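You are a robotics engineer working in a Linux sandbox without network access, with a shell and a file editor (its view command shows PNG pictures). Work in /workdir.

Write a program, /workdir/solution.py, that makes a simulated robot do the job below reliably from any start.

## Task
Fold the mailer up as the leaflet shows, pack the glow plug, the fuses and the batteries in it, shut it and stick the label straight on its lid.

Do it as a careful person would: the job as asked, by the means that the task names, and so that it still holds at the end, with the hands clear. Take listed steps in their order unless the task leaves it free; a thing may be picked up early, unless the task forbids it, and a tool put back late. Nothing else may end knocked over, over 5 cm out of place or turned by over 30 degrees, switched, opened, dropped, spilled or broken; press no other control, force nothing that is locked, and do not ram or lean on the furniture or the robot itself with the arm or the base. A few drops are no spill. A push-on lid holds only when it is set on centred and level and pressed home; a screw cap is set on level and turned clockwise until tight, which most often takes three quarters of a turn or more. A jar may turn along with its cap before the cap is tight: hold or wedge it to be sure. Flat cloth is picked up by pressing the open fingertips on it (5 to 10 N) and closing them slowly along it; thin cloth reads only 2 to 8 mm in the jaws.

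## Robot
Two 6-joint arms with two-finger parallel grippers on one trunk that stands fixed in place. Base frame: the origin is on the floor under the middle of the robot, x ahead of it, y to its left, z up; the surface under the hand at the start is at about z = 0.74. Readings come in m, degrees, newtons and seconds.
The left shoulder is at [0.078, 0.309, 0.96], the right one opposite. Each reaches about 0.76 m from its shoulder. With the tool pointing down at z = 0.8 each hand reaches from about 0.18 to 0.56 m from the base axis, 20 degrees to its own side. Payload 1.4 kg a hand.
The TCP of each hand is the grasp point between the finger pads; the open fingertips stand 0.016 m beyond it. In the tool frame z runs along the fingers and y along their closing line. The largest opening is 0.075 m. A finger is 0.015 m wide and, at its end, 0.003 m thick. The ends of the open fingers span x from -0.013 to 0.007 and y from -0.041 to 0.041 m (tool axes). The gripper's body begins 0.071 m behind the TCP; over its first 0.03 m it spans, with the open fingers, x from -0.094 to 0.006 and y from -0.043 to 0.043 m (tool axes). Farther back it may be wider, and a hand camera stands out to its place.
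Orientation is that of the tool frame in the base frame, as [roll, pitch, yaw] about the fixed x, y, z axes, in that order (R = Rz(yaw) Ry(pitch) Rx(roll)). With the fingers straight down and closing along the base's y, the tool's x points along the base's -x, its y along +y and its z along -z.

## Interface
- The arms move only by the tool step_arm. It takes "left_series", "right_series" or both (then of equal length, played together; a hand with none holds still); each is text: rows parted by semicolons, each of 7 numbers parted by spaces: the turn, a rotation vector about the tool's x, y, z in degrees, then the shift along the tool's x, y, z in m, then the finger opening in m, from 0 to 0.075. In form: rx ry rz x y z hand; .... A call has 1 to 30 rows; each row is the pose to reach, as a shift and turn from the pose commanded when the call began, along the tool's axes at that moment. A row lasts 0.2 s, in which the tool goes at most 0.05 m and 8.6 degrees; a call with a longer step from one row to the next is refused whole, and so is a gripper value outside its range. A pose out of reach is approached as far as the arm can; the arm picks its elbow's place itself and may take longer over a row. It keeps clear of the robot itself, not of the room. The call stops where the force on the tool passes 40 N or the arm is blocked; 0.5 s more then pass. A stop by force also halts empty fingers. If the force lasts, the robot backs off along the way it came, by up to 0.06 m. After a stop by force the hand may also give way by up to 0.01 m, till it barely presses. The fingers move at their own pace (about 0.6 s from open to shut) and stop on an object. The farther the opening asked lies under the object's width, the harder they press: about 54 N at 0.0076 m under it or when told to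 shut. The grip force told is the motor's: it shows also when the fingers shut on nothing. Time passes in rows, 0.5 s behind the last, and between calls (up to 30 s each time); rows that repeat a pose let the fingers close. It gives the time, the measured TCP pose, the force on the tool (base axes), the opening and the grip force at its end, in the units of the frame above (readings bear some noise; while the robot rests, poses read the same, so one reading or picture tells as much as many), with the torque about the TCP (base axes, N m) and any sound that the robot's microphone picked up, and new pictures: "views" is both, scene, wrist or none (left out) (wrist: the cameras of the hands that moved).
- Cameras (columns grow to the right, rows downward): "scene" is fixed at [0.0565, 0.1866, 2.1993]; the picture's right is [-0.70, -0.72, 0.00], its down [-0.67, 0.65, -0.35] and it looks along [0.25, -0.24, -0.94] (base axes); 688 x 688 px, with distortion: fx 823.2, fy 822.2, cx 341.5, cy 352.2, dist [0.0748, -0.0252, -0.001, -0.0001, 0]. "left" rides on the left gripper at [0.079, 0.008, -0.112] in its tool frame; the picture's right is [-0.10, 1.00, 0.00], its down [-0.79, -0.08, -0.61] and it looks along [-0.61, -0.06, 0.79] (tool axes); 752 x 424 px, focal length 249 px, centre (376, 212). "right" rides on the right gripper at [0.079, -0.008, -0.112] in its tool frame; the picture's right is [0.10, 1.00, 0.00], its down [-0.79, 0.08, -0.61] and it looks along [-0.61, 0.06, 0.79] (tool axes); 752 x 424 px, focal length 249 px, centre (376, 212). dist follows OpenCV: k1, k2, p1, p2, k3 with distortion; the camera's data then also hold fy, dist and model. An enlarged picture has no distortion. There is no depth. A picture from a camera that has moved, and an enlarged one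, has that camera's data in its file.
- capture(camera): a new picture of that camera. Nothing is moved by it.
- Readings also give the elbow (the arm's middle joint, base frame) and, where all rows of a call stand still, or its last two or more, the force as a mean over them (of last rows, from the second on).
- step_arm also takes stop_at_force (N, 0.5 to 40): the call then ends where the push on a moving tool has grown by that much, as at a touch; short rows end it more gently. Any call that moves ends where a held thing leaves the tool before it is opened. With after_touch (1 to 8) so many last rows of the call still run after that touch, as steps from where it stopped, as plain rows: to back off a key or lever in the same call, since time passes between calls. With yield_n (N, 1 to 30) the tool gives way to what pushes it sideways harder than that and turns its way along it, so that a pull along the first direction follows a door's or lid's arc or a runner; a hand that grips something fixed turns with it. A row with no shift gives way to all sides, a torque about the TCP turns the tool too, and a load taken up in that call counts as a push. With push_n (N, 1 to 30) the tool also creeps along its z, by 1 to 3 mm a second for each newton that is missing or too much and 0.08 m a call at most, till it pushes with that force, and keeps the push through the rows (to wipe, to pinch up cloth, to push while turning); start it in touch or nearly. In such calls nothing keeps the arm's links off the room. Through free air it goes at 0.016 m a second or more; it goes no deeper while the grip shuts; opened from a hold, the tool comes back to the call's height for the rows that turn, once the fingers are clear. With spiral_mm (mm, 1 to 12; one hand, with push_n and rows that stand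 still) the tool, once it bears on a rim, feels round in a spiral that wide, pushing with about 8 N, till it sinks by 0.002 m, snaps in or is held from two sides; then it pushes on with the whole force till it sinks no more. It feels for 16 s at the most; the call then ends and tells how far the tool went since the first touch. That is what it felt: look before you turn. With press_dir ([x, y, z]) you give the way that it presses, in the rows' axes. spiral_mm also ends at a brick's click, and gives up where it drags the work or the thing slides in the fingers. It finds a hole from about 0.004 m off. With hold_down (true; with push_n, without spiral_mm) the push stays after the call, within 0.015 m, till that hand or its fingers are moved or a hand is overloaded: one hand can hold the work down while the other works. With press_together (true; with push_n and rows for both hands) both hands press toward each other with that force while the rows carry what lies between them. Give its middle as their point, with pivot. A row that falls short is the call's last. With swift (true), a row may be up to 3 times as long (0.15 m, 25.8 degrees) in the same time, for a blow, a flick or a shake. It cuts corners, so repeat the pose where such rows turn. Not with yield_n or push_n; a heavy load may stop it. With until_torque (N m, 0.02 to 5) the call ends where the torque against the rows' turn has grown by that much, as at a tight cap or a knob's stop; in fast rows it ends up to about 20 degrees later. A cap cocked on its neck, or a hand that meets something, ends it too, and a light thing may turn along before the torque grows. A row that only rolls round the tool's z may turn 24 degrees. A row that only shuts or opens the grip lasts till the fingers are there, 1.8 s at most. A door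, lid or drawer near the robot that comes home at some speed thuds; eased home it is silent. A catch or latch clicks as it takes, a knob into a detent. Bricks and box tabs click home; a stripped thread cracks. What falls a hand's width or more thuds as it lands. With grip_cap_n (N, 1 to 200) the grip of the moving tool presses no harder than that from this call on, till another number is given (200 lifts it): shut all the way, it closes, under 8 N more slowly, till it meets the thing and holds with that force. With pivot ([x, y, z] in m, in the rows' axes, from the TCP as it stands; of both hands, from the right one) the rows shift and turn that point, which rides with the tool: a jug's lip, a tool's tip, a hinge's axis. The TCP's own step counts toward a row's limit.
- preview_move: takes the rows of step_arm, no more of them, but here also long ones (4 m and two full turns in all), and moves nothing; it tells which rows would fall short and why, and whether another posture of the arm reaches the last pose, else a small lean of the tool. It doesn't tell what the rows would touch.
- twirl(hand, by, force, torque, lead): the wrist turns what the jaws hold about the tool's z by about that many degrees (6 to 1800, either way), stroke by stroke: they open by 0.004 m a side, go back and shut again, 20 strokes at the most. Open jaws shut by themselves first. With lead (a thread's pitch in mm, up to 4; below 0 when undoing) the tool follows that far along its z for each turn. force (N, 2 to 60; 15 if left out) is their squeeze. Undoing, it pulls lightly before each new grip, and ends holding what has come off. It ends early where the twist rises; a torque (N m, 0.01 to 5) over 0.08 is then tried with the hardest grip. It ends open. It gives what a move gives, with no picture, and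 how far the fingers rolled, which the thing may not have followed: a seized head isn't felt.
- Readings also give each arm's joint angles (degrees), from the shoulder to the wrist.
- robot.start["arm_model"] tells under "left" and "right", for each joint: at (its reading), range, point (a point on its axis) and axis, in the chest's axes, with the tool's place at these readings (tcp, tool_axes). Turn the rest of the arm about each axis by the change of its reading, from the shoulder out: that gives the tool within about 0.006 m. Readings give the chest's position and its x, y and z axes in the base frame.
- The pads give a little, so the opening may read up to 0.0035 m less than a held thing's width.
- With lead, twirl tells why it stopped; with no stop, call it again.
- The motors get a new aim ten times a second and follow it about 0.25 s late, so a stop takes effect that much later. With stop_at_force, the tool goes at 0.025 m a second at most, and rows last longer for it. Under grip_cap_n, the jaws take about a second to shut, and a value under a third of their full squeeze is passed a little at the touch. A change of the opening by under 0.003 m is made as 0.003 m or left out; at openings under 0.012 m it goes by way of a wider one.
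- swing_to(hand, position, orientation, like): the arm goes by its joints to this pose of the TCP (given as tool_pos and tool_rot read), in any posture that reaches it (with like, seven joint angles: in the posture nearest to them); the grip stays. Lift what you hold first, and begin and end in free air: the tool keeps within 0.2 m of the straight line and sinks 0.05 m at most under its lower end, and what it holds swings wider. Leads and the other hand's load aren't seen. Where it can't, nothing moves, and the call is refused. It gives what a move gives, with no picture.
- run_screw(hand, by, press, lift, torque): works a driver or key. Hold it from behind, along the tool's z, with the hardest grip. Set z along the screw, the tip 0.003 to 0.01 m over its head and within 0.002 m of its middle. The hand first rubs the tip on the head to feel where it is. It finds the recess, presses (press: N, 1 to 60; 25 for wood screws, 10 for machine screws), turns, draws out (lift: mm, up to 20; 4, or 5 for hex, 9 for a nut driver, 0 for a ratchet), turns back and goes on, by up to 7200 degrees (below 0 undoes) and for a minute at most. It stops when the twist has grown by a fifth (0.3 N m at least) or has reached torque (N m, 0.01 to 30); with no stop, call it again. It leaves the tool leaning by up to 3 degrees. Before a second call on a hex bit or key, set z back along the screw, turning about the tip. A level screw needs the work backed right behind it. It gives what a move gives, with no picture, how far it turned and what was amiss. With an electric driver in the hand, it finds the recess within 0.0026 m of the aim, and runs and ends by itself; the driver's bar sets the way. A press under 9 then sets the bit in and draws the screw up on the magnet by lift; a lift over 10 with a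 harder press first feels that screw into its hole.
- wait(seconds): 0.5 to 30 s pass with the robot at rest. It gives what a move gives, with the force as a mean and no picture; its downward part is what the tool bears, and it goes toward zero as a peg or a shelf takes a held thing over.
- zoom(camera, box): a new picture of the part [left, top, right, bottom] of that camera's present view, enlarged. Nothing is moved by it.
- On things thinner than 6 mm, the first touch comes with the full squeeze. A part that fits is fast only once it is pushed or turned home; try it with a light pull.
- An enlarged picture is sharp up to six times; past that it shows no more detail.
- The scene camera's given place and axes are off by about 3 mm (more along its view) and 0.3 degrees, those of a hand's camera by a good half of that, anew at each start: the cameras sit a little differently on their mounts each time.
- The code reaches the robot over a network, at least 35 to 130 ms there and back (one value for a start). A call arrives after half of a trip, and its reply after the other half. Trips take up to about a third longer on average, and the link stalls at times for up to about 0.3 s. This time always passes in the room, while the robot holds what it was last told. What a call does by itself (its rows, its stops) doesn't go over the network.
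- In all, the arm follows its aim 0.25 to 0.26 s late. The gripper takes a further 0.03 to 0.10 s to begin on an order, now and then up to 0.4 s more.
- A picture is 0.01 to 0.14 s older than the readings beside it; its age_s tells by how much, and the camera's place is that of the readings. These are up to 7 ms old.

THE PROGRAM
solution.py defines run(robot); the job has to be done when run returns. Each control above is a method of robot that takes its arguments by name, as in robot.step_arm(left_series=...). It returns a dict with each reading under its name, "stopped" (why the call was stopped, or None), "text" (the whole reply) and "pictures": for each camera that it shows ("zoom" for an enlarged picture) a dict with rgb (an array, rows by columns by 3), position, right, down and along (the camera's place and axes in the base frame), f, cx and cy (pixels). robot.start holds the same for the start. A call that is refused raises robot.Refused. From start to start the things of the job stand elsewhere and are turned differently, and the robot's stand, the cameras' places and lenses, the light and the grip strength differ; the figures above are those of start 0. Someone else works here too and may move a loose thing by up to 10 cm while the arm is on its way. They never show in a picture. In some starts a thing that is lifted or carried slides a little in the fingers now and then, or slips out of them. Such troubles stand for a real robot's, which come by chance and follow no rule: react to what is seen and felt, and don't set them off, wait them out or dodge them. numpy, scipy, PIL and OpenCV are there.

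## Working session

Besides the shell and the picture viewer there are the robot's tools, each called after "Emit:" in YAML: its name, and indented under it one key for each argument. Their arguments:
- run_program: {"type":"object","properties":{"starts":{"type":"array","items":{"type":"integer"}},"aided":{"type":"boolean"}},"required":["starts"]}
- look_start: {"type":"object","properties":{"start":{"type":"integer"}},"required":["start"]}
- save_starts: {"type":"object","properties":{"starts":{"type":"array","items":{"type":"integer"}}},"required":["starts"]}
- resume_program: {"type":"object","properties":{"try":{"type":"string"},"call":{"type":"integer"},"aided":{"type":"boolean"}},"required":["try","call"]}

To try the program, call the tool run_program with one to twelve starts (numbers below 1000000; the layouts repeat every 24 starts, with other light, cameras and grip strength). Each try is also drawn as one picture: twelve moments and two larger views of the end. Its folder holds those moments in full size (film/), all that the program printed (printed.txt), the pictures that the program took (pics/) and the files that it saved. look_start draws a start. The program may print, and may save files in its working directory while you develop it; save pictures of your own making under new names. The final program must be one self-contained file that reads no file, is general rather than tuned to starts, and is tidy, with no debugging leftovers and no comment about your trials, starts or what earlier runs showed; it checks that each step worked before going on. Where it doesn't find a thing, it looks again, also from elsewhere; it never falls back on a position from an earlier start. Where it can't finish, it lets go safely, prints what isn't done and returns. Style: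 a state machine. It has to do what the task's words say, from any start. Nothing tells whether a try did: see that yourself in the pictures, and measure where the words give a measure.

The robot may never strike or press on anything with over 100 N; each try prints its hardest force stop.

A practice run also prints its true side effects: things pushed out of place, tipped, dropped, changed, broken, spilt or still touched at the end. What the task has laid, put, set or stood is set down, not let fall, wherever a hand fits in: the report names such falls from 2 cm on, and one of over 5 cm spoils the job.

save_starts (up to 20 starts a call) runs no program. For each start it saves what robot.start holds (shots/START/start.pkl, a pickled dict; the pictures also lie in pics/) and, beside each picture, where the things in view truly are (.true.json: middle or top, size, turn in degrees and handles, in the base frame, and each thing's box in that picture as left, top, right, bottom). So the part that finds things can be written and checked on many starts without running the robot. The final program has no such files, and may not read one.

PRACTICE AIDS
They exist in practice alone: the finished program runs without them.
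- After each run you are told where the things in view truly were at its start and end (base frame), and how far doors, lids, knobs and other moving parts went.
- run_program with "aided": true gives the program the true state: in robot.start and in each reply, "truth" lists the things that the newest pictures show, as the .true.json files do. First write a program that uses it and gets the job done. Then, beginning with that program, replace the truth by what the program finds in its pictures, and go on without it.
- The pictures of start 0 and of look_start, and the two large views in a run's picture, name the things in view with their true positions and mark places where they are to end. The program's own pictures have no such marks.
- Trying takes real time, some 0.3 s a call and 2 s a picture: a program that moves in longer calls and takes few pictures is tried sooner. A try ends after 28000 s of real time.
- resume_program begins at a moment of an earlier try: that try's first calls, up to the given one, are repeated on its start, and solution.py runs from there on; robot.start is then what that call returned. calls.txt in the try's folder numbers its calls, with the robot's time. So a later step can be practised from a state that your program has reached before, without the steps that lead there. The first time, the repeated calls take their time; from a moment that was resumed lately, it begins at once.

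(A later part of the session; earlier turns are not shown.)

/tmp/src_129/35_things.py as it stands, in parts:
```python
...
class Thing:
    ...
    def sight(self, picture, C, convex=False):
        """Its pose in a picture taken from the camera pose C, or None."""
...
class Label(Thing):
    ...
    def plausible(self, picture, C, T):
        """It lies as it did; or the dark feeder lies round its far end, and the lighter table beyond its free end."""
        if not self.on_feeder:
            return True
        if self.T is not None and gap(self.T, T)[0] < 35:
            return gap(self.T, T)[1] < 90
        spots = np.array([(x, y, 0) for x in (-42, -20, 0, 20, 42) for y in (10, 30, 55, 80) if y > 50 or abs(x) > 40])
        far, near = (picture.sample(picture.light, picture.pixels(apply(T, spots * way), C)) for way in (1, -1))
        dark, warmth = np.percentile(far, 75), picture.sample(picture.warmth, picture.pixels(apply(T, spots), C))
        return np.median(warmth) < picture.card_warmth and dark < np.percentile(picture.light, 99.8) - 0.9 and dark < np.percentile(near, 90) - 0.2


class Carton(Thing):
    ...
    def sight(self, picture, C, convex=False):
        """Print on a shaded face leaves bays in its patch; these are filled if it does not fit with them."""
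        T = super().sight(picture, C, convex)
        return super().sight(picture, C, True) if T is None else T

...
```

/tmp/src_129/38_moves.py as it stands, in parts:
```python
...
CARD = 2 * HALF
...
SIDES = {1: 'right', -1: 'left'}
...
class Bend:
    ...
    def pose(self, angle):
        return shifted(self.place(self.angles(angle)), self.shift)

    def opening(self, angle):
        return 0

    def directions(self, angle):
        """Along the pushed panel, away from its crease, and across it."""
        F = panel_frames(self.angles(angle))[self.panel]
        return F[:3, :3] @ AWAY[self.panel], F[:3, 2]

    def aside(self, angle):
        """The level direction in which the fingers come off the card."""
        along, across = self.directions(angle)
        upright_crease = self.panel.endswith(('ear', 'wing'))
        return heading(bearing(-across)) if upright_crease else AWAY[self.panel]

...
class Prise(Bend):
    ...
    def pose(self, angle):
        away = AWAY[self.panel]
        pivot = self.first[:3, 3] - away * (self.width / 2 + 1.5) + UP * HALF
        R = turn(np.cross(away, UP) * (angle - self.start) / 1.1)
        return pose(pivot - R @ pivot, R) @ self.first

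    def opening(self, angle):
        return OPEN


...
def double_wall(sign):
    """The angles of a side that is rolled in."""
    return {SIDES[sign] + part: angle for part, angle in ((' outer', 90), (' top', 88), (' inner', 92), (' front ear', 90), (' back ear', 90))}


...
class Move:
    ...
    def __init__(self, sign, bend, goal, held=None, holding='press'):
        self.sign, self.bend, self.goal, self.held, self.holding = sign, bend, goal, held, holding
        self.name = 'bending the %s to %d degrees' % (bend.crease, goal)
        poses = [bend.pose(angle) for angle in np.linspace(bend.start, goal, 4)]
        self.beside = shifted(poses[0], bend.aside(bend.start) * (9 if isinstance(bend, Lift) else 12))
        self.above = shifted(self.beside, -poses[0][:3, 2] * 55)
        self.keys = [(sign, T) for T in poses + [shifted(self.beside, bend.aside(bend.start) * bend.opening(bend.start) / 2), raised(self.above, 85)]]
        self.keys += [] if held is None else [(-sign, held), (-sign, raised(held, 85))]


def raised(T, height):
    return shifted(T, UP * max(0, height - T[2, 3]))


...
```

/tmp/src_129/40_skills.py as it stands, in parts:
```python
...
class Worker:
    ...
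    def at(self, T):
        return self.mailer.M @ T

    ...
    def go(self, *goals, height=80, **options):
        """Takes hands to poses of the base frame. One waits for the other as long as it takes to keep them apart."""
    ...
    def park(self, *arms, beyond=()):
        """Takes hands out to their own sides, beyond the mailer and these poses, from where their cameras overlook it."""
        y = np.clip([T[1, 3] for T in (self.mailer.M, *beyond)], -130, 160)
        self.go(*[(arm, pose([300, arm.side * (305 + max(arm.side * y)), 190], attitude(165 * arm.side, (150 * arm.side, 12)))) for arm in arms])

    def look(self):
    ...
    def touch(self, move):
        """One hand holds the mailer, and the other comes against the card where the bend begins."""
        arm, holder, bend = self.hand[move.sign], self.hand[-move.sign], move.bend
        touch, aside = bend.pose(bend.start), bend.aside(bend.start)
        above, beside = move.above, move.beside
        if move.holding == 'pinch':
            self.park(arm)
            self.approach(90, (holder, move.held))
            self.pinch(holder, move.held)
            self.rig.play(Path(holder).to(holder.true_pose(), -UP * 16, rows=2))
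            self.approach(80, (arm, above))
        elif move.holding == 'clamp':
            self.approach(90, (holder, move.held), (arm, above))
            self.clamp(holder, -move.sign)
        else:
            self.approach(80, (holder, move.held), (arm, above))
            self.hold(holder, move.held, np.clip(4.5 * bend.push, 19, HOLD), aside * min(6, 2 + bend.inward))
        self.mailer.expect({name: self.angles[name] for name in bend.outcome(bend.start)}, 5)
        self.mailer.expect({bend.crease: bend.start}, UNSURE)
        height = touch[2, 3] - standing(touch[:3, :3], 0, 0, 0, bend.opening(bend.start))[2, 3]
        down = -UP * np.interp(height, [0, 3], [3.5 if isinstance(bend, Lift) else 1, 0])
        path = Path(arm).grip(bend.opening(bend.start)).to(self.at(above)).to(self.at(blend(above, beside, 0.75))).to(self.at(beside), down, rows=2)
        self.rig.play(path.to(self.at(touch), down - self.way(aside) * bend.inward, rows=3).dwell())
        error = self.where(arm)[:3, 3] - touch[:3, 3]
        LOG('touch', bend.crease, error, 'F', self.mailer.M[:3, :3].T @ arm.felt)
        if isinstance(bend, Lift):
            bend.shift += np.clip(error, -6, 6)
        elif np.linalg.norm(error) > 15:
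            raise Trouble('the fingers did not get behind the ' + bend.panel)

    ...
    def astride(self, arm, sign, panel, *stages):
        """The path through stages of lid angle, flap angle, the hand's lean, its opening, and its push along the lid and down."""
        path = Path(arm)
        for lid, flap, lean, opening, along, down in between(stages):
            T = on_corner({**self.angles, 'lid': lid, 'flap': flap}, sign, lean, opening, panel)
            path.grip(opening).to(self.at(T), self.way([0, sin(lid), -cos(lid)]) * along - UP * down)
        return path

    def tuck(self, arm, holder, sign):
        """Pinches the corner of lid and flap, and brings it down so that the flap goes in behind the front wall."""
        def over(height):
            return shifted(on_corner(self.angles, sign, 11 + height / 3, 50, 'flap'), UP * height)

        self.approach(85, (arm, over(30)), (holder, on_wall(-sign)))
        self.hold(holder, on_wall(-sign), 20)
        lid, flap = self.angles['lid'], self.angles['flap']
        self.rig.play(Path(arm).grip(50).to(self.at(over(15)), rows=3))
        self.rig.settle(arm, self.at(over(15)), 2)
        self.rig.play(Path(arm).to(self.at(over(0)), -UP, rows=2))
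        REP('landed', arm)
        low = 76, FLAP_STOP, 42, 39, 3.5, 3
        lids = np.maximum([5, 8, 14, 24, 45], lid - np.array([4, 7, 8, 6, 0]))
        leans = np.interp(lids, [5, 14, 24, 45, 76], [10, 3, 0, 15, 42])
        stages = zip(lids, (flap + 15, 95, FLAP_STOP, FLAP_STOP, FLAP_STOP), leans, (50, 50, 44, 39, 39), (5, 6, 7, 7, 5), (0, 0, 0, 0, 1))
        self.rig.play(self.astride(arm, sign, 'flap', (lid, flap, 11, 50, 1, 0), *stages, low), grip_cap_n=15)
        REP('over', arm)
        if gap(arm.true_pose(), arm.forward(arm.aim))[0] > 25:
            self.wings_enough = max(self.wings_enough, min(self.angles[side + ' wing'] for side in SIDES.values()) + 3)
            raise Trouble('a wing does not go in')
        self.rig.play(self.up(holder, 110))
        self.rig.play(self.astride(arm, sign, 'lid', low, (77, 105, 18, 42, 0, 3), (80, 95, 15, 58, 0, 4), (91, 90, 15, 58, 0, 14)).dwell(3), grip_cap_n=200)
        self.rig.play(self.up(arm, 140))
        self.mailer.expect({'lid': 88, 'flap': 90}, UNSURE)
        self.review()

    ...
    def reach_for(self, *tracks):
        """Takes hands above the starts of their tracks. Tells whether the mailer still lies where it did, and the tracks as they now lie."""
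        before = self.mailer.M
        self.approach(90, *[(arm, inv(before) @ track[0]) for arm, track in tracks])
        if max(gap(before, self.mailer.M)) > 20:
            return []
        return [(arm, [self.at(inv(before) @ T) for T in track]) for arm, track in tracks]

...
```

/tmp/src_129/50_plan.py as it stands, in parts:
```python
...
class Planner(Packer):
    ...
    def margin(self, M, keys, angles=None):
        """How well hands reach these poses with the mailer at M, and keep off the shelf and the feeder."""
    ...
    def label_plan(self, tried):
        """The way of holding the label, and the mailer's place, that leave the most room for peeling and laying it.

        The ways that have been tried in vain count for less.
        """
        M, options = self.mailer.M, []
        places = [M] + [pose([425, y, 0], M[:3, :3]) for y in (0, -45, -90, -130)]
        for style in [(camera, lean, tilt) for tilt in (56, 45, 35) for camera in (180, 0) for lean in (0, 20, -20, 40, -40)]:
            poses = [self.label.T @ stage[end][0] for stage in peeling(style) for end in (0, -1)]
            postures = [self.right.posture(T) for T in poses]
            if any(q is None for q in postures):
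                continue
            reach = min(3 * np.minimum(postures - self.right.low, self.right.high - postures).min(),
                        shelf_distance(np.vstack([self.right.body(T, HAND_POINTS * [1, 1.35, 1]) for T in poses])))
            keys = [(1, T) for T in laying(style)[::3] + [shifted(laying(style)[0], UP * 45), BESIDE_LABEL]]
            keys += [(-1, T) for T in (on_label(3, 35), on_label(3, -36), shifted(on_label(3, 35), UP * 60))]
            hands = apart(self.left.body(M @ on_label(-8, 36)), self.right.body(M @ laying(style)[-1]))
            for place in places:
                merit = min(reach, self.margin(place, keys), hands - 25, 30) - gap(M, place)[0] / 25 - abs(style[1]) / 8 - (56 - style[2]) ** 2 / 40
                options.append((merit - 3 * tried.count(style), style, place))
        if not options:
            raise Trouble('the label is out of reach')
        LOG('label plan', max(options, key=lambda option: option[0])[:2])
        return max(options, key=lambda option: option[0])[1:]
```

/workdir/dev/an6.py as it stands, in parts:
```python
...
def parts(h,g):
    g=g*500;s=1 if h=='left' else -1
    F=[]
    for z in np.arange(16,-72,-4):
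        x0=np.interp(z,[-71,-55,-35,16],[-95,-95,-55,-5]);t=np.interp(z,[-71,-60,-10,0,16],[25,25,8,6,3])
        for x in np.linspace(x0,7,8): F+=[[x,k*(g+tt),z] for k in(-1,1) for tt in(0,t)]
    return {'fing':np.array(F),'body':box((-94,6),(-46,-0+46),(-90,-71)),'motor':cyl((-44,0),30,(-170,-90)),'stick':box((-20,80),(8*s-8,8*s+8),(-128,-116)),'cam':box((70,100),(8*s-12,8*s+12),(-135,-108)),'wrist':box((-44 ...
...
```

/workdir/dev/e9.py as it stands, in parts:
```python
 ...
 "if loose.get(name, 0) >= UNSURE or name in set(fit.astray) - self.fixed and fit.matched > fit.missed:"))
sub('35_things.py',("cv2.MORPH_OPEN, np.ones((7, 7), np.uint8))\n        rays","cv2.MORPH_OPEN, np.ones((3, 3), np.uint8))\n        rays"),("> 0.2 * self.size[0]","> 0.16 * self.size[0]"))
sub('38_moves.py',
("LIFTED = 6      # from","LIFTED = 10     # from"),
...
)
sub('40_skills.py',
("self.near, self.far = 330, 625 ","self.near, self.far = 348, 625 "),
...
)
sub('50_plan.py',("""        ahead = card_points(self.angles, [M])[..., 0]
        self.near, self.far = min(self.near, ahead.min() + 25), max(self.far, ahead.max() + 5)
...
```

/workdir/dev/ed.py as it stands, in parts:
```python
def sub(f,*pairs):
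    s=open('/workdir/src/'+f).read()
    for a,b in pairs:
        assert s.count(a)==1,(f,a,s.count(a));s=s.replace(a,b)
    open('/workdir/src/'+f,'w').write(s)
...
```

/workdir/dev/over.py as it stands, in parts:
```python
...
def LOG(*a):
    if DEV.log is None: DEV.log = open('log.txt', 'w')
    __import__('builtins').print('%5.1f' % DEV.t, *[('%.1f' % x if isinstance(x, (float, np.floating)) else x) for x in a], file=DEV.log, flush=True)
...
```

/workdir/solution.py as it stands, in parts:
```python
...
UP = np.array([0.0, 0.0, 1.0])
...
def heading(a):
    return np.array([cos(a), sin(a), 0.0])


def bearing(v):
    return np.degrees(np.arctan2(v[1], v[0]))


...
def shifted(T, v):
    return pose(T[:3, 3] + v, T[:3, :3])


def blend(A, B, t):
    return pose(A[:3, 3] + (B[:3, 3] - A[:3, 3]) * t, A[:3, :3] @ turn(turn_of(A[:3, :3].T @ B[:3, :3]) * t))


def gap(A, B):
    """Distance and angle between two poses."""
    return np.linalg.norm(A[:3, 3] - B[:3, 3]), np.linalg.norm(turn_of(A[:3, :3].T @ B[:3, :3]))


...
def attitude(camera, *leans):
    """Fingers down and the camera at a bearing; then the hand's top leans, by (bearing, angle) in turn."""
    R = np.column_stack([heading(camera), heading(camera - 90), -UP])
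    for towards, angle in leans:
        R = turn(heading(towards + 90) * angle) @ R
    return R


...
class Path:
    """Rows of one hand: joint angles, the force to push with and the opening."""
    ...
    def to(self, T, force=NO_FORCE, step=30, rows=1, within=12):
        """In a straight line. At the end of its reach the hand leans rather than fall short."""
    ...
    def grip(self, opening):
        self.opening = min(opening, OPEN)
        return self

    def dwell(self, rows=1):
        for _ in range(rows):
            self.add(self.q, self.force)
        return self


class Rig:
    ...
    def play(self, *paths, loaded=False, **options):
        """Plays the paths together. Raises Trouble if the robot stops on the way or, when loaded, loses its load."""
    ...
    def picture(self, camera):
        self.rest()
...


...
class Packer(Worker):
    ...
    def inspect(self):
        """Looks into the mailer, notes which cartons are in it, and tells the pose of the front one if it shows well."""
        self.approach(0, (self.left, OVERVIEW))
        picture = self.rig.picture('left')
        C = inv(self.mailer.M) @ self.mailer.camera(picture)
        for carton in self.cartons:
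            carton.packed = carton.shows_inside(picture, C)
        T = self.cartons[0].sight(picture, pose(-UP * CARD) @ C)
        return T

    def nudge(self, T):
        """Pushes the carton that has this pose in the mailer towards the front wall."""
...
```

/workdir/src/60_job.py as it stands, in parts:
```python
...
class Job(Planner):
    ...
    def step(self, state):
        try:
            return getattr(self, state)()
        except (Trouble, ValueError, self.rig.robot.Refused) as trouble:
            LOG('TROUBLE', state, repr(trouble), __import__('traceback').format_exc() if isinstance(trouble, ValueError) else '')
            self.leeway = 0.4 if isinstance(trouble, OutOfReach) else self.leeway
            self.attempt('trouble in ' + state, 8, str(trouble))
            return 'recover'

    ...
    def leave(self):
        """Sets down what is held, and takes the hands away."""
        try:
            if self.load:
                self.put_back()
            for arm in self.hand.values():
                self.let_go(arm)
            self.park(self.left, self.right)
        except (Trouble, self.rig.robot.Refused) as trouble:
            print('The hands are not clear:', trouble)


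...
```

```bash
cd /workdir && python3 - <<'E'
import sys; sys.path.insert(0,'dev')
from ed import *
sub('38_moves.py',
 ("""        along, across = self.directions(angle)
        upright_crease = self.panel.endswith(('ear', 'wing'))
        return heading(bearing(-across)) if""","""        upright_crease = self.panel.endswith(('ear', 'wing'))
        return heading(bearing(-self.directions(angle)[1])) if"""),
 ("""    return {SIDES[sign] + part: angle for part, angle in ((' outer', 90), (' top', 88), (' inner', 92), (' front ear', 90), (' back ear', 90))}""",
  """    parts = {' outer': 90, ' top': 88, ' inner': 92, ' front ear': 90, ' back ear': 90}
    return {SIDES[sign] + part: angle for part, angle in parts.items()}"""),
 ("""        self.keys = [(sign, T) for T in poses + [shifted(self.beside, bend.aside(bend.start) * bend.opening(bend.start) / 2), raised(self.above, 85)]]""",
  """        outermost = shifted(self.beside, bend.aside(bend.start) * bend.opening(bend.start) / 2)
        self.keys = [(sign, T) for T in poses + [outermost, raised(self.above, 85)]]"""))
sub('35_things.py',
 ("""        return np.median(warmth) < picture.card_warmth and dark < np.percentile(picture.light, 99.8) - 0.9 and dark < np.percentile(near, 90) - 0.2""",
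  """        return (np.median(warmth) < picture.card_warmth and dark < np.percentile(picture.light, 99.8) - 0.9
                and dark < np.percentile(near, 90) - 0.2)"""))
sub('40_skills.py',
 ("""        self.go(*[(arm, pose([300, arm.side * (305 + max(arm.side * y)), 190], attitude(165 * arm.side, (150 * arm.side, 12)))) for arm in arms])""",
  """        self.go(*[(arm, pose([300, arm.side * (305 + max(arm.side * y)), 190], attitude(165 * arm.side, (150 * arm.side, 12))))
                  for arm in arms])"""),
 ("""        path = Path(arm).grip(bend.opening(bend.start)).to(self.at(above)).to(self.at(blend(above, beside, 0.75))).to(self.at(beside), down, rows=2)
        self.rig.play(path.to(self.at(touch), down""","""        path = Path(arm).grip(bend.opening(bend.start)).to(self.at(above)).to(self.at(blend(above, beside, 0.75)))
        self.rig.play(path.to(self.at(beside), down, rows=2).to(self.at(touch), down"""),
 ("""        self.rig.play(self.astride(arm, sign, 'lid', low, (77, 105, 18, 42, 0, 3), (80, 95, 15, 58, 0, 4), (91, 90, 15, 58, 0, 14)).dwell(3), grip_cap_n=200)""",
  """        home = (77, 105, 18, 42, 0, 3), (80, 95, 15, 58, 0, 4), (91, 90, 15, 58, 0, 14)
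        self.rig.play(self.astride(arm, sign, 'lid', low, *home).dwell(3), grip_cap_n=200)"""),
 ('''"""Takes hands above the starts of their tracks. Tells whether the mailer still lies where it did, and the tracks as they now lie."""''',
  '''"""Takes hands above the starts of their tracks, and tells how these now lie; none if the mailer has been moved."""'''))
sub('50_plan.py',
 ("""                merit = min(reach, self.margin(place, keys), hands - 25, 30) - gap(M, place)[0] / 25 - abs(style[1]) / 8 - (56 - style[2]) ** 2 / 40
                options.append((merit - 3 * tried.count(style), style, place))""",
  """                cost = gap(M, place)[0] / 25 + abs(style[1]) / 8 + (56 - style[2]) ** 2 / 40 + 3 * tried.count(style)
                options.append((min(reach, self.margin(place, keys), hands - 25, 30) - cost, style, place))"""))
sub('45_goods.py',
 ("""        T = self.cartons[0].sight(picture, pose(-UP * CARD) @ C)
        LOG('inside', [carton.packed for carton in self.cartons], None if T is None else (T[:3, 3], bearing(T[:3, 0])))
        return T
""","""        LOG('inside', [carton.packed for carton in self.cartons])
        return self.cartons[0].sight(picture, pose(-UP * CARD) @ C)
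"""))
sub('60_job.py',("except (Trouble, self.rig.robot.Refused) as trouble:","except (Trouble, ValueError, self.rig.robot.Refused) as trouble:"))
E
python3 dev/mk.py x9.py && python3 dev/mk.py && python3 dev/lint.py; cp -r src /tmp/src_130; md5sum solution.py
```

```text
unused arg plausible picture
unused arg plausible C
unused arg plausible T
unused arg distance T
unused arg opening angle
unused arg opening angle
unused arg opening angle
unused arg outcome angle
attrs never read set()
lines 2748 longest 140 over140 0
["            print('Stopped:', reason)", "            print('Not done:', work)", "            print('The hands are not clear:', trouble)"]
4611fcecfa32a776b6d73120eb6a8759  solution.py
```

Emit:
run_program:
  starts: [1008,1009,1010,1011,1012,1013,1014,1015,1016,1017,1018,1019]
  aided: false

```text
start 1008: the program ran to its end; ended at 1351 s after 935 calls; force stops 1, the hardest at 40 N; side effects: none; picture: runs/130_start1008/film.png
truly, at the start (base frame, m): mailer middle [0.489, -0.136, 0.741], turned -125.0 degrees; glow plug middle [0.439, 0.194, 0.749], turned -45.0 degrees; mailer inside top [0.493, -0.139, 0.743], turned -125.0 degrees; fuses middle [0.422, 0.079, 0.748], turned 117.0 degrees; batteries middle [0.548, 0.236, 0.748], turned -57.0 degrees; label middle [0.449, -0.469, 0.815], turned -60.0 degrees; mailer right front ear middle [0.355, -0.182, 0.741], turned to -0.0 degrees (shut 90.0, open 0.0); mailer right wall top middle [0.401, -0.263, 0.741], turned to 0.0 degrees (shut 90.0, open 0.0); mailer right inner wall middle [0.382, -0.289, 0.741], turned to 0.0 degrees (shut 90.0, open 0.0); mailer right outer wall middle [0.419, -0.237, 0.741], turned to -0.0 degrees (shut 90.0, open 0.0);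 mailer front wall middle [0.42, -0.087, 0.741], turned to 0.0 degrees (shut 90.0, open 0.0); mailer right back ear middle [0.493, -0.279, 0.741], turned to 0.0 degrees (shut 90.0, open 0.0); mailer left front ear middle [0.486, 0.006, 0.741], turned to -0.0 degrees (shut 90.0, open 0.0); mailer back wall middle [0.56, -0.185, 0.741], turned to -0.0 degrees (shut 90.0, open 0.0); label feeder middle [0.484, -0.448, 0.777], turned -60.0 degrees; mailer right lid wing middle [0.57, -0.319, 0.741], turned to 0.0 degrees (shut 90.0, open 0.0)
truly, at the end (base frame, m): mailer middle [0.431, -0.145, 0.741], turned -92.0 degrees; label middle [0.437, -0.145, 0.799], turned -93.0 degrees; label feeder middle [0.484, -0.448, 0.777], turned -60.0 degrees; mailer left wall top middle [0.435, -0.054, 0.799], turned to 90.7 degrees (shut 90.0, open 0.0); mailer right wall top middle [0.427, -0.235, 0.8], turned to 81.3 degrees (shut 90.0, open 0.0); mailer left outer wall middle [0.435, -0.051, 0.771], turned to 89.5 degrees (shut 90.0, open 0.0); mailer right outer wall middle [0.427, -0.238, 0.771], turned to 89.6 degrees (shut 90.0, open 0.0); mailer left inner wall middle [0.435, -0.058, 0.771], turned to 88.6 degrees (shut 90.0, open 0.0); mailer right inner wall middle [0.427, -0.231, 0.772], turned to 97.9 degrees (shut 90.0, open 0.0); mailer left lid wing middle [0.435, -0.066, 0.776], turned to 99.1 degrees (shut 90.0, open 0.0); mailer front wall middle [0.374, -0.142, 0.77], turned to 89.4 degrees (shut 90.0, open 0.0); mailer tuck flap middle [0.378, -0.142, 0.769], turned to 88.0 degrees (shut 90.0, open 0.0); mailer lid middle [0.432, -0.145, 0.797], turned to 91.5 degrees (shut 90.0, open 0.0); mailer back wall middle [0.487, -0.147, 0.771], turned to 90.9 degrees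 (shut 90.0, open 0.0)
truly, parts that move: mailer right front ear turns from 90 (shut) to 0 (open) degrees: -0 at the start, -7.3 to 147.7 on the way, 89.5 at the end; mailer right wall top turns from 90 (shut) to 0 (open) degrees: 0 at the start, 0 to 99.3 on the way, 81.3 at the end; mailer right inner wall turns from 90 (shut) to 0 (open) degrees: 0 at the start, 0 to 109.7 on the way, 97.9 at the end; mailer right outer wall turns from 90 (shut) to 0 (open) degrees: -0 at the start, -0.8 to 90.5 on the way, 89.6 at the end; mailer front wall turns from 90 (shut) to 0 (open) degrees: 0 at the start, 0 to 138.3 on the way, 89.4 at the end; mailer right back ear turns from 90 (shut) to 0 (open) degrees: 0 at the start, 0 to 142.5 on the way, 89.5 at the end; mailer left front ear turns from 90 (shut) to 0 (open) degrees: -0 at the start, -7.3 to 160.5 on the way, 89.5 at the end; mailer back wall turns from 90 (shut) to 0 (open) degrees: -0 at the start, -0 to 132.7 on the way, 90.9 at the end

start 1009: the program ran to its end; ended at 1307 s after 889 calls; force stops 1, the hardest at 40 N; side effects: none; picture: runs/130_start1009/film.png
truly, at the start (base frame, m): mailer middle [0.558, 0.131, 0.741], turned 53.0 degrees; glow plug middle [0.566, 0.414, 0.749], turned 141.0 degrees; mailer inside top [0.554, 0.133, 0.743], turned 53.0 degrees; fuses middle [0.433, 0.421, 0.748], turned 69.0 degrees; batteries middle [0.298, 0.352, 0.748], turned 57.0 degrees; label middle [0.406, -0.225, 0.815], turned -120.0 degrees; label feeder middle [0.441, -0.245, 0.777], turned -120.0 degrees; mailer tuck flap middle [0.358, 0.281, 0.741], turned to -0.0 degrees (shut 90.0, open 0.0); mailer right lid wing middle [0.483, 0.316, 0.741], turned to 0.0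 degrees (shut 90.0, open 0.0); mailer left inner wall middle [0.446, -0.018, 0.741], turned to 0.0 degrees (shut 90.0, open 0.0)
truly, at the end (base frame, m): label middle [0.427, -0.016, 0.799], turned -87.0 degrees; label feeder middle [0.441, -0.245, 0.777], turned -120.0 degrees; mailer right wall top middle [0.417, -0.105, 0.8], turned to 80.5 degrees (shut 90.0, open 0.0); mailer left wall top middle [0.416, 0.075, 0.8], turned to 81.5 degrees (shut 90.0, open 0.0); mailer right outer wall middle [0.417, -0.108, 0.771], turned to 89.6 degrees (shut 90.0, open 0.0); mailer left outer wall middle [0.416, 0.079, 0.771], turned to 89.6 degrees (shut 90.0, open 0.0); mailer right inner wall middle [0.417, -0.101, 0.772], turned to 98.7 degrees (shut 90.0, open 0.0); mailer left inner wall middle [0.416, 0.071, 0.772], turned to 97.8 degrees (shut 90.0, open 0.0); mailer front wall middle [0.36, -0.015, 0.77], turned to 89.4 degrees (shut 90.0, open 0.0); mailer tuck flap middle [0.363, -0.015, 0.769], turned to 88.0 degrees (shut 90.0, open 0.0); mailer lid middle [0.417, -0.015, 0.797], turned to 91.5 degrees (shut 90.0, open 0.0); mailer back wall middle [0.473, -0.015, 0.771], turned to 90.9 degrees (shut 90.0, open 0.0)
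truly, parts that move: mailer tuck flap turns from 90 (shut) to 0 (open) degrees: -0 at the start, -0 to 114.9 on the way, 88 at the end; mailer right lid wing turns from 90 (shut) to 0 (open) degrees: 0 at the start, 0 to 172 on the way, 98.8 at the end; mailer left inner wall turns from 90 (shut) to 0 (open) degrees: 0 at the start, -0.9 to 104.7 on the way, 97.8 at the end; mailer left wall top turns from 90 (shut) to 0 (open) degrees: 0 at the start, 0 to 99.4 on the way, 81.5 at the end; mailer left outer wall turns from 90 (shut) to 0 (open) degrees: -0 at the start, -0 to 90.5 on the way, 89.6 at the end; mailer left front ear turns from 90 (shut) to 0 (open) degrees: -0 at the start, -8.8 to 169.3 on the way, 89.5 at the end; mailer left back ear turns from 90 (shut) to 0 (open) degrees: 0 at the start, 0 to 140.3 on the way, 89.5 at the end; mailer left lid wing turns from 90 (shut) to 0 (open) degrees: 0 at the start, 0 to 172 on the way, 98.9 at the end

start 1010: the program ran to its end; ended at 1485 s after 1065 calls; force stops 0; side effects: none; picture: runs/130_start1010/film.png
truly, at the start (base frame, m): mailer middle [0.394, -0.058, 0.741], turned 161.0 degrees; glow plug middle [0.403, 0.253, 0.749], turned 15.0 degrees; mailer inside top [0.393, -0.062, 0.743], turned 161.0 degrees; fuses middle [0.613, 0.18, 0.748], turned -26.0 degrees; batteries middle [0.492, 0.097, 0.748], turned 112.0 degrees; label middle [0.308, -0.466, 0.815], turned -89.0 degrees; mailer right front ear middle [0.314, 0.059, 0.741], turned to -0.0 degrees (shut 90.0, open 0.0); mailer back wall middle [0.366, -0.139, 0.741], turned to -0.0 degrees (shut 90.0, open 0.0); mailer right back ear middle [0.258, -0.1, 0.741], turned to 0.0 degrees (shut 90.0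, open 0.0); mailer right lid wing middle [0.24, -0.185, 0.741], turned to 0.0 degrees (shut 90.0, open 0.0); mailer lid middle [0.338, -0.218, 0.741], turned to -0.0 degrees (shut 90.0, open 0.0); mailer right outer wall middle [0.278, -0.018, 0.741], turned to -0.0 degrees (shut 90.0, open 0.0); mailer right wall top middle [0.248, -0.007, 0.741], turned to 0.0 degrees (shut 90.0, open 0.0); mailer front wall middle [0.422, 0.022, 0.741], turned to 0.0 degrees (shut 90.0, open 0.0); mailer right inner wall middle [0.218, 0.004, 0.741], turned to 0.0 degrees (shut 90.0, open 0.0); mailer tuck flap middle [0.311, -0.294, 0.741], turned to -0.0 degrees (shut 90.0, open 0.0)
truly, at the end (base frame, m): label middle [0.429, -0.085, 0.799], turned -91.0 degrees; label feeder middle [0.349, -0.465, 0.777], turned -89.0 degrees; mailer left wall top middle [0.434, 0.005, 0.8], turned to 84.2 degrees (shut 90.0, open 0.0); mailer right wall top middle [0.423, -0.175, 0.8], turned to 80.1 degrees (shut 90.0, open 0.0); mailer left outer wall middle [0.434, 0.008, 0.771], turned to 89.5 degrees (shut 90.0, open 0.0); mailer right outer wall middle [0.423, -0.179, 0.771], turned to 89.6 degrees (shut 90.0, open 0.0); mailer left inner wall middle [0.434, 0.001, 0.772], turned to 95.1 degrees (shut 90.0, open 0.0); mailer right inner wall middle [0.423, -0.172, 0.772], turned to 99.1 degrees (shut 90.0, open 0.0); mailer front wall middle [0.372, -0.082, 0.77], turned to 89.4 degrees (shut 90.0, open 0.0); mailer lid middle [0.429, -0.086, 0.797], turned to 91.5 degrees (shut 90.0, open 0.0)
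truly, parts that move: mailer right front ear turns from 90 (shut) to 0 (open) degrees: -0 at the start, -2.8 to 163.6 on the way, 89.5 at the end; mailer back wall turns from 90 (shut) to 0 (open) degrees: -0 at the start, -0.5 to 134.8 on the way, 90.9 at the end; mailer right back ear turns from 90 (shut) to 0 (open) degrees: 0 at the start, -1.1 to 140.5 on the way, 89.5 at the end; mailer right lid wing turns from 90 (shut) to 0 (open) degrees: 0 at the start, 0 to 172 on the way, 98.7 at the end; mailer lid turns from 90 (shut) to 0 (open) degrees: -0 at the start, -12.3 to 91.5 on the way, 91.5 at the end; mailer right outer wall turns from 90 (shut) to 0 (open) degrees: -0 at the start, -0 to 90.6 on the way, 89.6 at the end; mailer right wall top turns from 90 (shut) to 0 (open) degrees: 0 at the start, -0.1 to 99.3 on the way, 80.1 at the end; mailer front wall turns from 90 (shut) to 0 (open) degrees: 0 at the start, 0 to 135.9 on the way, 89.4 at the end

start 1011: the program ran to its end; ended at 1321 s after 910 calls; force stops 1, the hardest at 40 N; side effects: none; picture: runs/130_start1011/film.png
truly, at the start (base frame, m): mailer middle [0.463, 0.122, 0.741], turned -92.0 degrees; glow plug middle [0.383, 0.494, 0.749], turned -162.0 degrees; mailer inside top [0.467, 0.122, 0.743], turned -92.0 degrees; fuses middle [0.605, 0.341, 0.748], turned -20.0 degrees; batteries middle [0.557, 0.425, 0.748], turned 69.0 degrees; label middle [0.534, -0.277, 0.815], turned -101.0 degrees; mailer right front ear middle [0.375, 0.01, 0.741], turned to -0.0 degrees (shut 90.0, open 0.0); mailer front wall middle [0.377, 0.125, 0.741], turned to 0.0 degrees (shut 90.0, open 0.0); mailer right wall top middle [0.458, -0.032, 0.741], turned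 to 0.0 degrees (shut 90.0, open 0.0); mailer left front ear middle [0.382, 0.24, 0.741], turned to -0.0 degrees (shut 90.0, open 0.0); mailer right inner wall middle [0.457, -0.064, 0.741], turned to 0.0 degrees (shut 90.0, open 0.0); mailer right outer wall middle [0.459, 0.0, 0.741], turned to -0.0 degrees (shut 90.0, open 0.0); mailer left wall top middle [0.467, 0.277, 0.741], turned to 0.0 degrees (shut 90.0, open 0.0); mailer left outer wall middle [0.466, 0.245, 0.741], turned to -0.0 degrees (shut 90.0, open 0.0); mailer left inner wall middle [0.468, 0.309, 0.741], turned to 0.0 degrees (shut 90.0, open 0.0); mailer right back ear middle [0.543, 0.005, 0.741], turned to 0.0 degrees (shut 90.0, open 0.0)
truly, at the end (base frame, m): mailer middle [0.427, -0.006, 0.741], turned -92.0 degrees; label middle [0.437, -0.005, 0.799], turned -91.0 degrees; mailer left wall top middle [0.43, 0.084, 0.799], turned to 93.3 degrees (shut 90.0, open 0.0); mailer right wall top middle [0.423, -0.096, 0.8], turned to 81.0 degrees (shut 90.0, open 0.0); mailer left outer wall middle [0.43, 0.087, 0.771], turned to 89.5 degrees (shut 90.0, open 0.0); mailer right outer wall middle [0.423, -0.1, 0.771], turned to 89.6 degrees (shut 90.0, open 0.0); mailer left inner wall middle [0.43, 0.08, 0.771], turned to 86.0 degrees (shut 90.0, open 0.0); mailer right inner wall middle [0.423, -0.093, 0.772], turned to 98.2 degrees (shut 90.0, open 0.0); mailer left lid wing middle [0.43, 0.072, 0.776], turned to 99.8 degrees (shut 90.0, open 0.0); label feeder middle [0.574, -0.285, 0.777], turned -101.0 degrees; mailer front wall middle [0.37, -0.004, 0.77], turned to 89.4 degrees (shut 90.0, open 0.0); mailer tuck flap middle [0.373, -0.004, 0.769], turned to 88.0 degrees (shut 90.0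, open 0.0); mailer lid middle [0.427, -0.006, 0.797], turned to 91.5 degrees (shut 90.0, open 0.0); mailer back wall middle [0.483, -0.008, 0.771], turned to 90.9 degrees (shut 90.0, open 0.0)
truly, parts that move: mailer right front ear turns from 90 (shut) to 0 (open) degrees: -0 at the start, -1.8 to 150.3 on the way, 89.5 at the end; mailer front wall turns from 90 (shut) to 0 (open) degrees: 0 at the start, 0 to 135.3 on the way, 89.4 at the end; mailer right wall top turns from 90 (shut) to 0 (open) degrees: 0 at the start, 0 to 99.1 on the way, 81 at the end; mailer left front ear turns from 90 (shut) to 0 (open) degrees: -0 at the start, -1.8 to 155.7 on the way, 89.5 at the end; mailer right inner wall turns from 90 (shut) to 0 (open) degrees: 0 at the start, -1 to 107.6 on the way, 98.2 at the end; mailer right outer wall turns from 90 (shut) to 0 (open) degrees: -0 at the start, -0.1 to 90.4 on the way, 89.6 at the end; mailer left wall top turns from 90 (shut) to 0 (open) degrees: 0 at the start, 0 to 99.3 on the way, 93.3 at the end; mailer left outer wall turns from 90 (shut) to 0 (open) degrees: -0 at the start, -0 to 90.5 on the way, 89.5 at the end

start 1012: the program ran to its end; ended at 1378 s after 905 calls; force stops 0; side effects: none; picture: runs/130_start1012/film.png
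truly, at the start (base frame, m): mailer middle [0.427, 0.033, 0.741], turned -82.0 degrees; glow plug middle [0.591, 0.281, 0.749], turned -61.0 degrees; mailer inside top [0.431, 0.033, 0.743], turned -82.0 degrees; fuses middle [0.608, 0.382, 0.748], turned -158.0 degrees; batteries middle [0.464, 0.356, 0.748], turned -18.0 degrees; label middle [0.554, -0.31, 0.815], turned -119.0 degrees; mailer front wall middle [0.343, 0.021, 0.741], turned to -0.0 degrees (shut 90.0, open 0.0); mailer right front ear middle [0.359, -0.092, 0.741], turned to -0.0 degrees (shut 90.0, open 0.0); mailer right outer wall middle [0.444, -0.089, 0.741], turned to -0.0 degrees (shut 90.0, open 0.0); mailer left front ear middle [0.328, 0.135, 0.741], turned to -0.0 degrees (shut 90.0, open 0.0); mailer right wall top middle [0.448, -0.121, 0.741], turned to 0.0 degrees (shut 90.0, open 0.0); mailer right inner wall middle [0.452, -0.152, 0.741], turned to 0.0 degrees (shut 90.0, open 0.0); mailer left outer wall middle [0.41, 0.154, 0.741], turned to -0.0 degrees (shut 90.0, open 0.0); mailer back wall middle [0.512, 0.045, 0.741], turned to -0.0 degrees (shut 90.0, open 0.0); mailer right back ear middle [0.526, -0.069, 0.741], turned to 0.0 degrees (shut 90.0, open 0.0); mailer left wall top middle [0.406, 0.186, 0.741], turned to 0.0 degrees (shut 90.0, open 0.0)
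truly, at the end (base frame, m): label middle [0.432, -0.02, 0.799], turned -91.0 degrees; mailer left wall top middle [0.427, 0.071, 0.8], turned to 86.4 degrees (shut 90.0, open 0.0); mailer right wall top middle [0.421, -0.109, 0.8], turned to 80.1 degrees (shut 90.0, open 0.0); mailer left outer wall middle [0.427, 0.075, 0.771], turned to 89.5 degrees (shut 90.0, open 0.0); mailer right outer wall middle [0.421, -0.112, 0.771], turned to 89.6 degrees (shut 90.0, open 0.0); mailer right inner wall middle [0.422, -0.105, 0.772], turned to 99.1 degrees (shut 90.0, open 0.0); mailer left inner wall middle [0.427, 0.068, 0.771], turned to 92.9 degrees (shut 90.0, open 0.0); mailer left lid wing middle [0.428, 0.06, 0.776], turned to 99.0 degrees (shut 90.0, open 0.0); label feeder middle [0.59, -0.33, 0.777], turned -119.0 degrees; mailer front wall middle [0.368, -0.017, 0.77], turned to 89.4 degrees (shut 90.0, open 0.0); mailer tuck flap middle [0.371, -0.017, 0.769], turned to 88.0 degrees (shut 90.0, open 0.0); mailer lid middle [0.425, -0.019, 0.797], turned to 91.5 degrees (shut 90.0, open 0.0); mailer back wall middle [0.48, -0.021, 0.771], turned to 90.9 degrees (shut 90.0, open 0.0)
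truly, parts that move: mailer front wall turns from 90 (shut) to 0 (open) degrees: -0 at the start, -0 to 139.6 on the way, 89.4 at the end; mailer right front ear turns from 90 (shut) to 0 (open) degrees: -0 at the start, -9.9 to 146.1 on the way, 89.5 at the end; mailer right outer wall turns from 90 (shut) to 0 (open) degrees: -0 at the start, -0 to 90.4 on the way, 89.6 at the end; mailer left front ear turns from 90 (shut) to 0 (open) degrees: -0 at the start, -9.9 to 145.7 on the way, 89.5 at the end; mailer right wall top turns from 90 (shut) to 0 (open) degrees: 0 at the start, 0 to 99.1 on the way, 80.1 at the end; mailer right inner wall turns from 90 (shut) to 0 (open) degrees: 0 at the start, -1.2 to 107 on the way, 99.1 at the end; mailer left outer wall turns from 90 (shut) to 0 (open) degrees: -0 at the start, -0.1 to 90.5 on the way, 89.5 at the end; mailer back wall turns from 90 (shut) to 0 (open) degrees: -0 at the start, -0.1 to 134 on the way, 90.9 at the end

start 1013: the program ran to its end; ended at 1253 s after 868 calls; force stops 0; side effects: none; picture: runs/130_start1013/film.png
truly, at the start (base frame, m): mailer middle [0.384, -0.03, 0.741], turned -87.0 degrees; glow plug middle [0.316, 0.297, 0.749], turned -17.0 degrees; mailer inside top [0.388, -0.03, 0.743], turned -87.0 degrees; fuses middle [0.569, 0.198, 0.748], turned -48.0 degrees; batteries middle [0.426, 0.321, 0.748], turned -30.0 degrees; label middle [0.498, -0.377, 0.815], turned -55.0 degrees; mailer left inner wall middle [0.373, 0.156, 0.741], turned to 0.0 degrees (shut 90.0, open 0.0); mailer front wall middle [0.298, -0.035, 0.741], turned to 0.0 degrees (shut 90.0, open 0.0); mailer left wall top middle [0.375, 0.125, 0.741], turned to 0.0 degrees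 (shut 90.0, open 0.0); mailer right front ear middle [0.306, -0.149, 0.741], turned to -0.0 degrees (shut 90.0, open 0.0); mailer left outer wall middle [0.376, 0.092, 0.741], turned to -0.0 degrees (shut 90.0, open 0.0); mailer right outer wall middle [0.391, -0.152, 0.741], turned to -0.0 degrees (shut 90.0, open 0.0); mailer left front ear middle [0.293, 0.08, 0.741], turned to -0.0 degrees (shut 90.0, open 0.0); mailer right wall top middle [0.392, -0.185, 0.741], turned to 0.0 degrees (shut 90.0, open 0.0); mailer left back ear middle [0.461, 0.09, 0.741], turned to 0.0 degrees (shut 90.0, open 0.0); mailer right inner wall middle [0.394, -0.216, 0.741], turned to 0.0 degrees (shut 90.0, open 0.0)
truly, at the end (base frame, m): label middle [0.429, -0.132, 0.799], turned -90.0 degrees; mailer left wall top middle [0.425, -0.041, 0.8], turned to 87.6 degrees (shut 90.0, open 0.0); mailer right wall top middle [0.425, -0.221, 0.8], turned to 80.0 degrees (shut 90.0, open 0.0); mailer left outer wall middle [0.425, -0.037, 0.771], turned to 89.5 degrees (shut 90.0, open 0.0); mailer right outer wall middle [0.425, -0.224, 0.771], turned to 89.6 degrees (shut 90.0, open 0.0); label feeder middle [0.531, -0.354, 0.777], turned -55.0 degrees; mailer right inner wall middle [0.425, -0.217, 0.772], turned to 99.2 degrees (shut 90.0, open 0.0); mailer left inner wall middle [0.425, -0.045, 0.771], turned to 91.6 degrees (shut 90.0, open 0.0); mailer front wall middle [0.368, -0.131, 0.77], turned to 89.4 degrees (shut 90.0, open 0.0); mailer lid middle [0.426, -0.131, 0.797], turned to 91.5 degrees (shut 90.0, open 0.0); mailer back wall middle [0.481, -0.131, 0.771], turned to 90.9 degrees (shut 90.0, open 0.0)
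truly, parts that move: mailer left inner wall turns from 90 (shut) to 0 (open) degrees: 0 at the start, -1.6 to 110.5 on the way, 91.6 at the end; mailer front wall turns from 90 (shut) to 0 (open) degrees: 0 at the start, 0 to 138.2 on the way, 89.4 at the end; mailer left wall top turns from 90 (shut) to 0 (open) degrees: 0 at the start, 0 to 99.5 on the way, 87.6 at the end; mailer right front ear turns from 90 (shut) to 0 (open) degrees: -0 at the start, -7.1 to 161.6 on the way, 89.5 at the end; mailer left outer wall turns from 90 (shut) to 0 (open) degrees: -0 at the start, -0 to 90.5 on the way, 89.5 at the end; mailer right outer wall turns from 90 (shut) to 0 (open) degrees: -0 at the start, -0 to 90.5 on the way, 89.6 at the end; mailer left front ear turns from 90 (shut) to 0 (open) degrees: -0 at the start, -7.1 to 151.1 on the way, 89.5 at the end; mailer right wall top turns from 90 (shut) to 0 (open) degrees: 0 at the start, 0 to 99.4 on the way, 80 at the end

start 1014: the program ran to its end; ended at 1292 s after 892 calls; force stops 0; side effects: none; picture: runs/130_start1014/film.png
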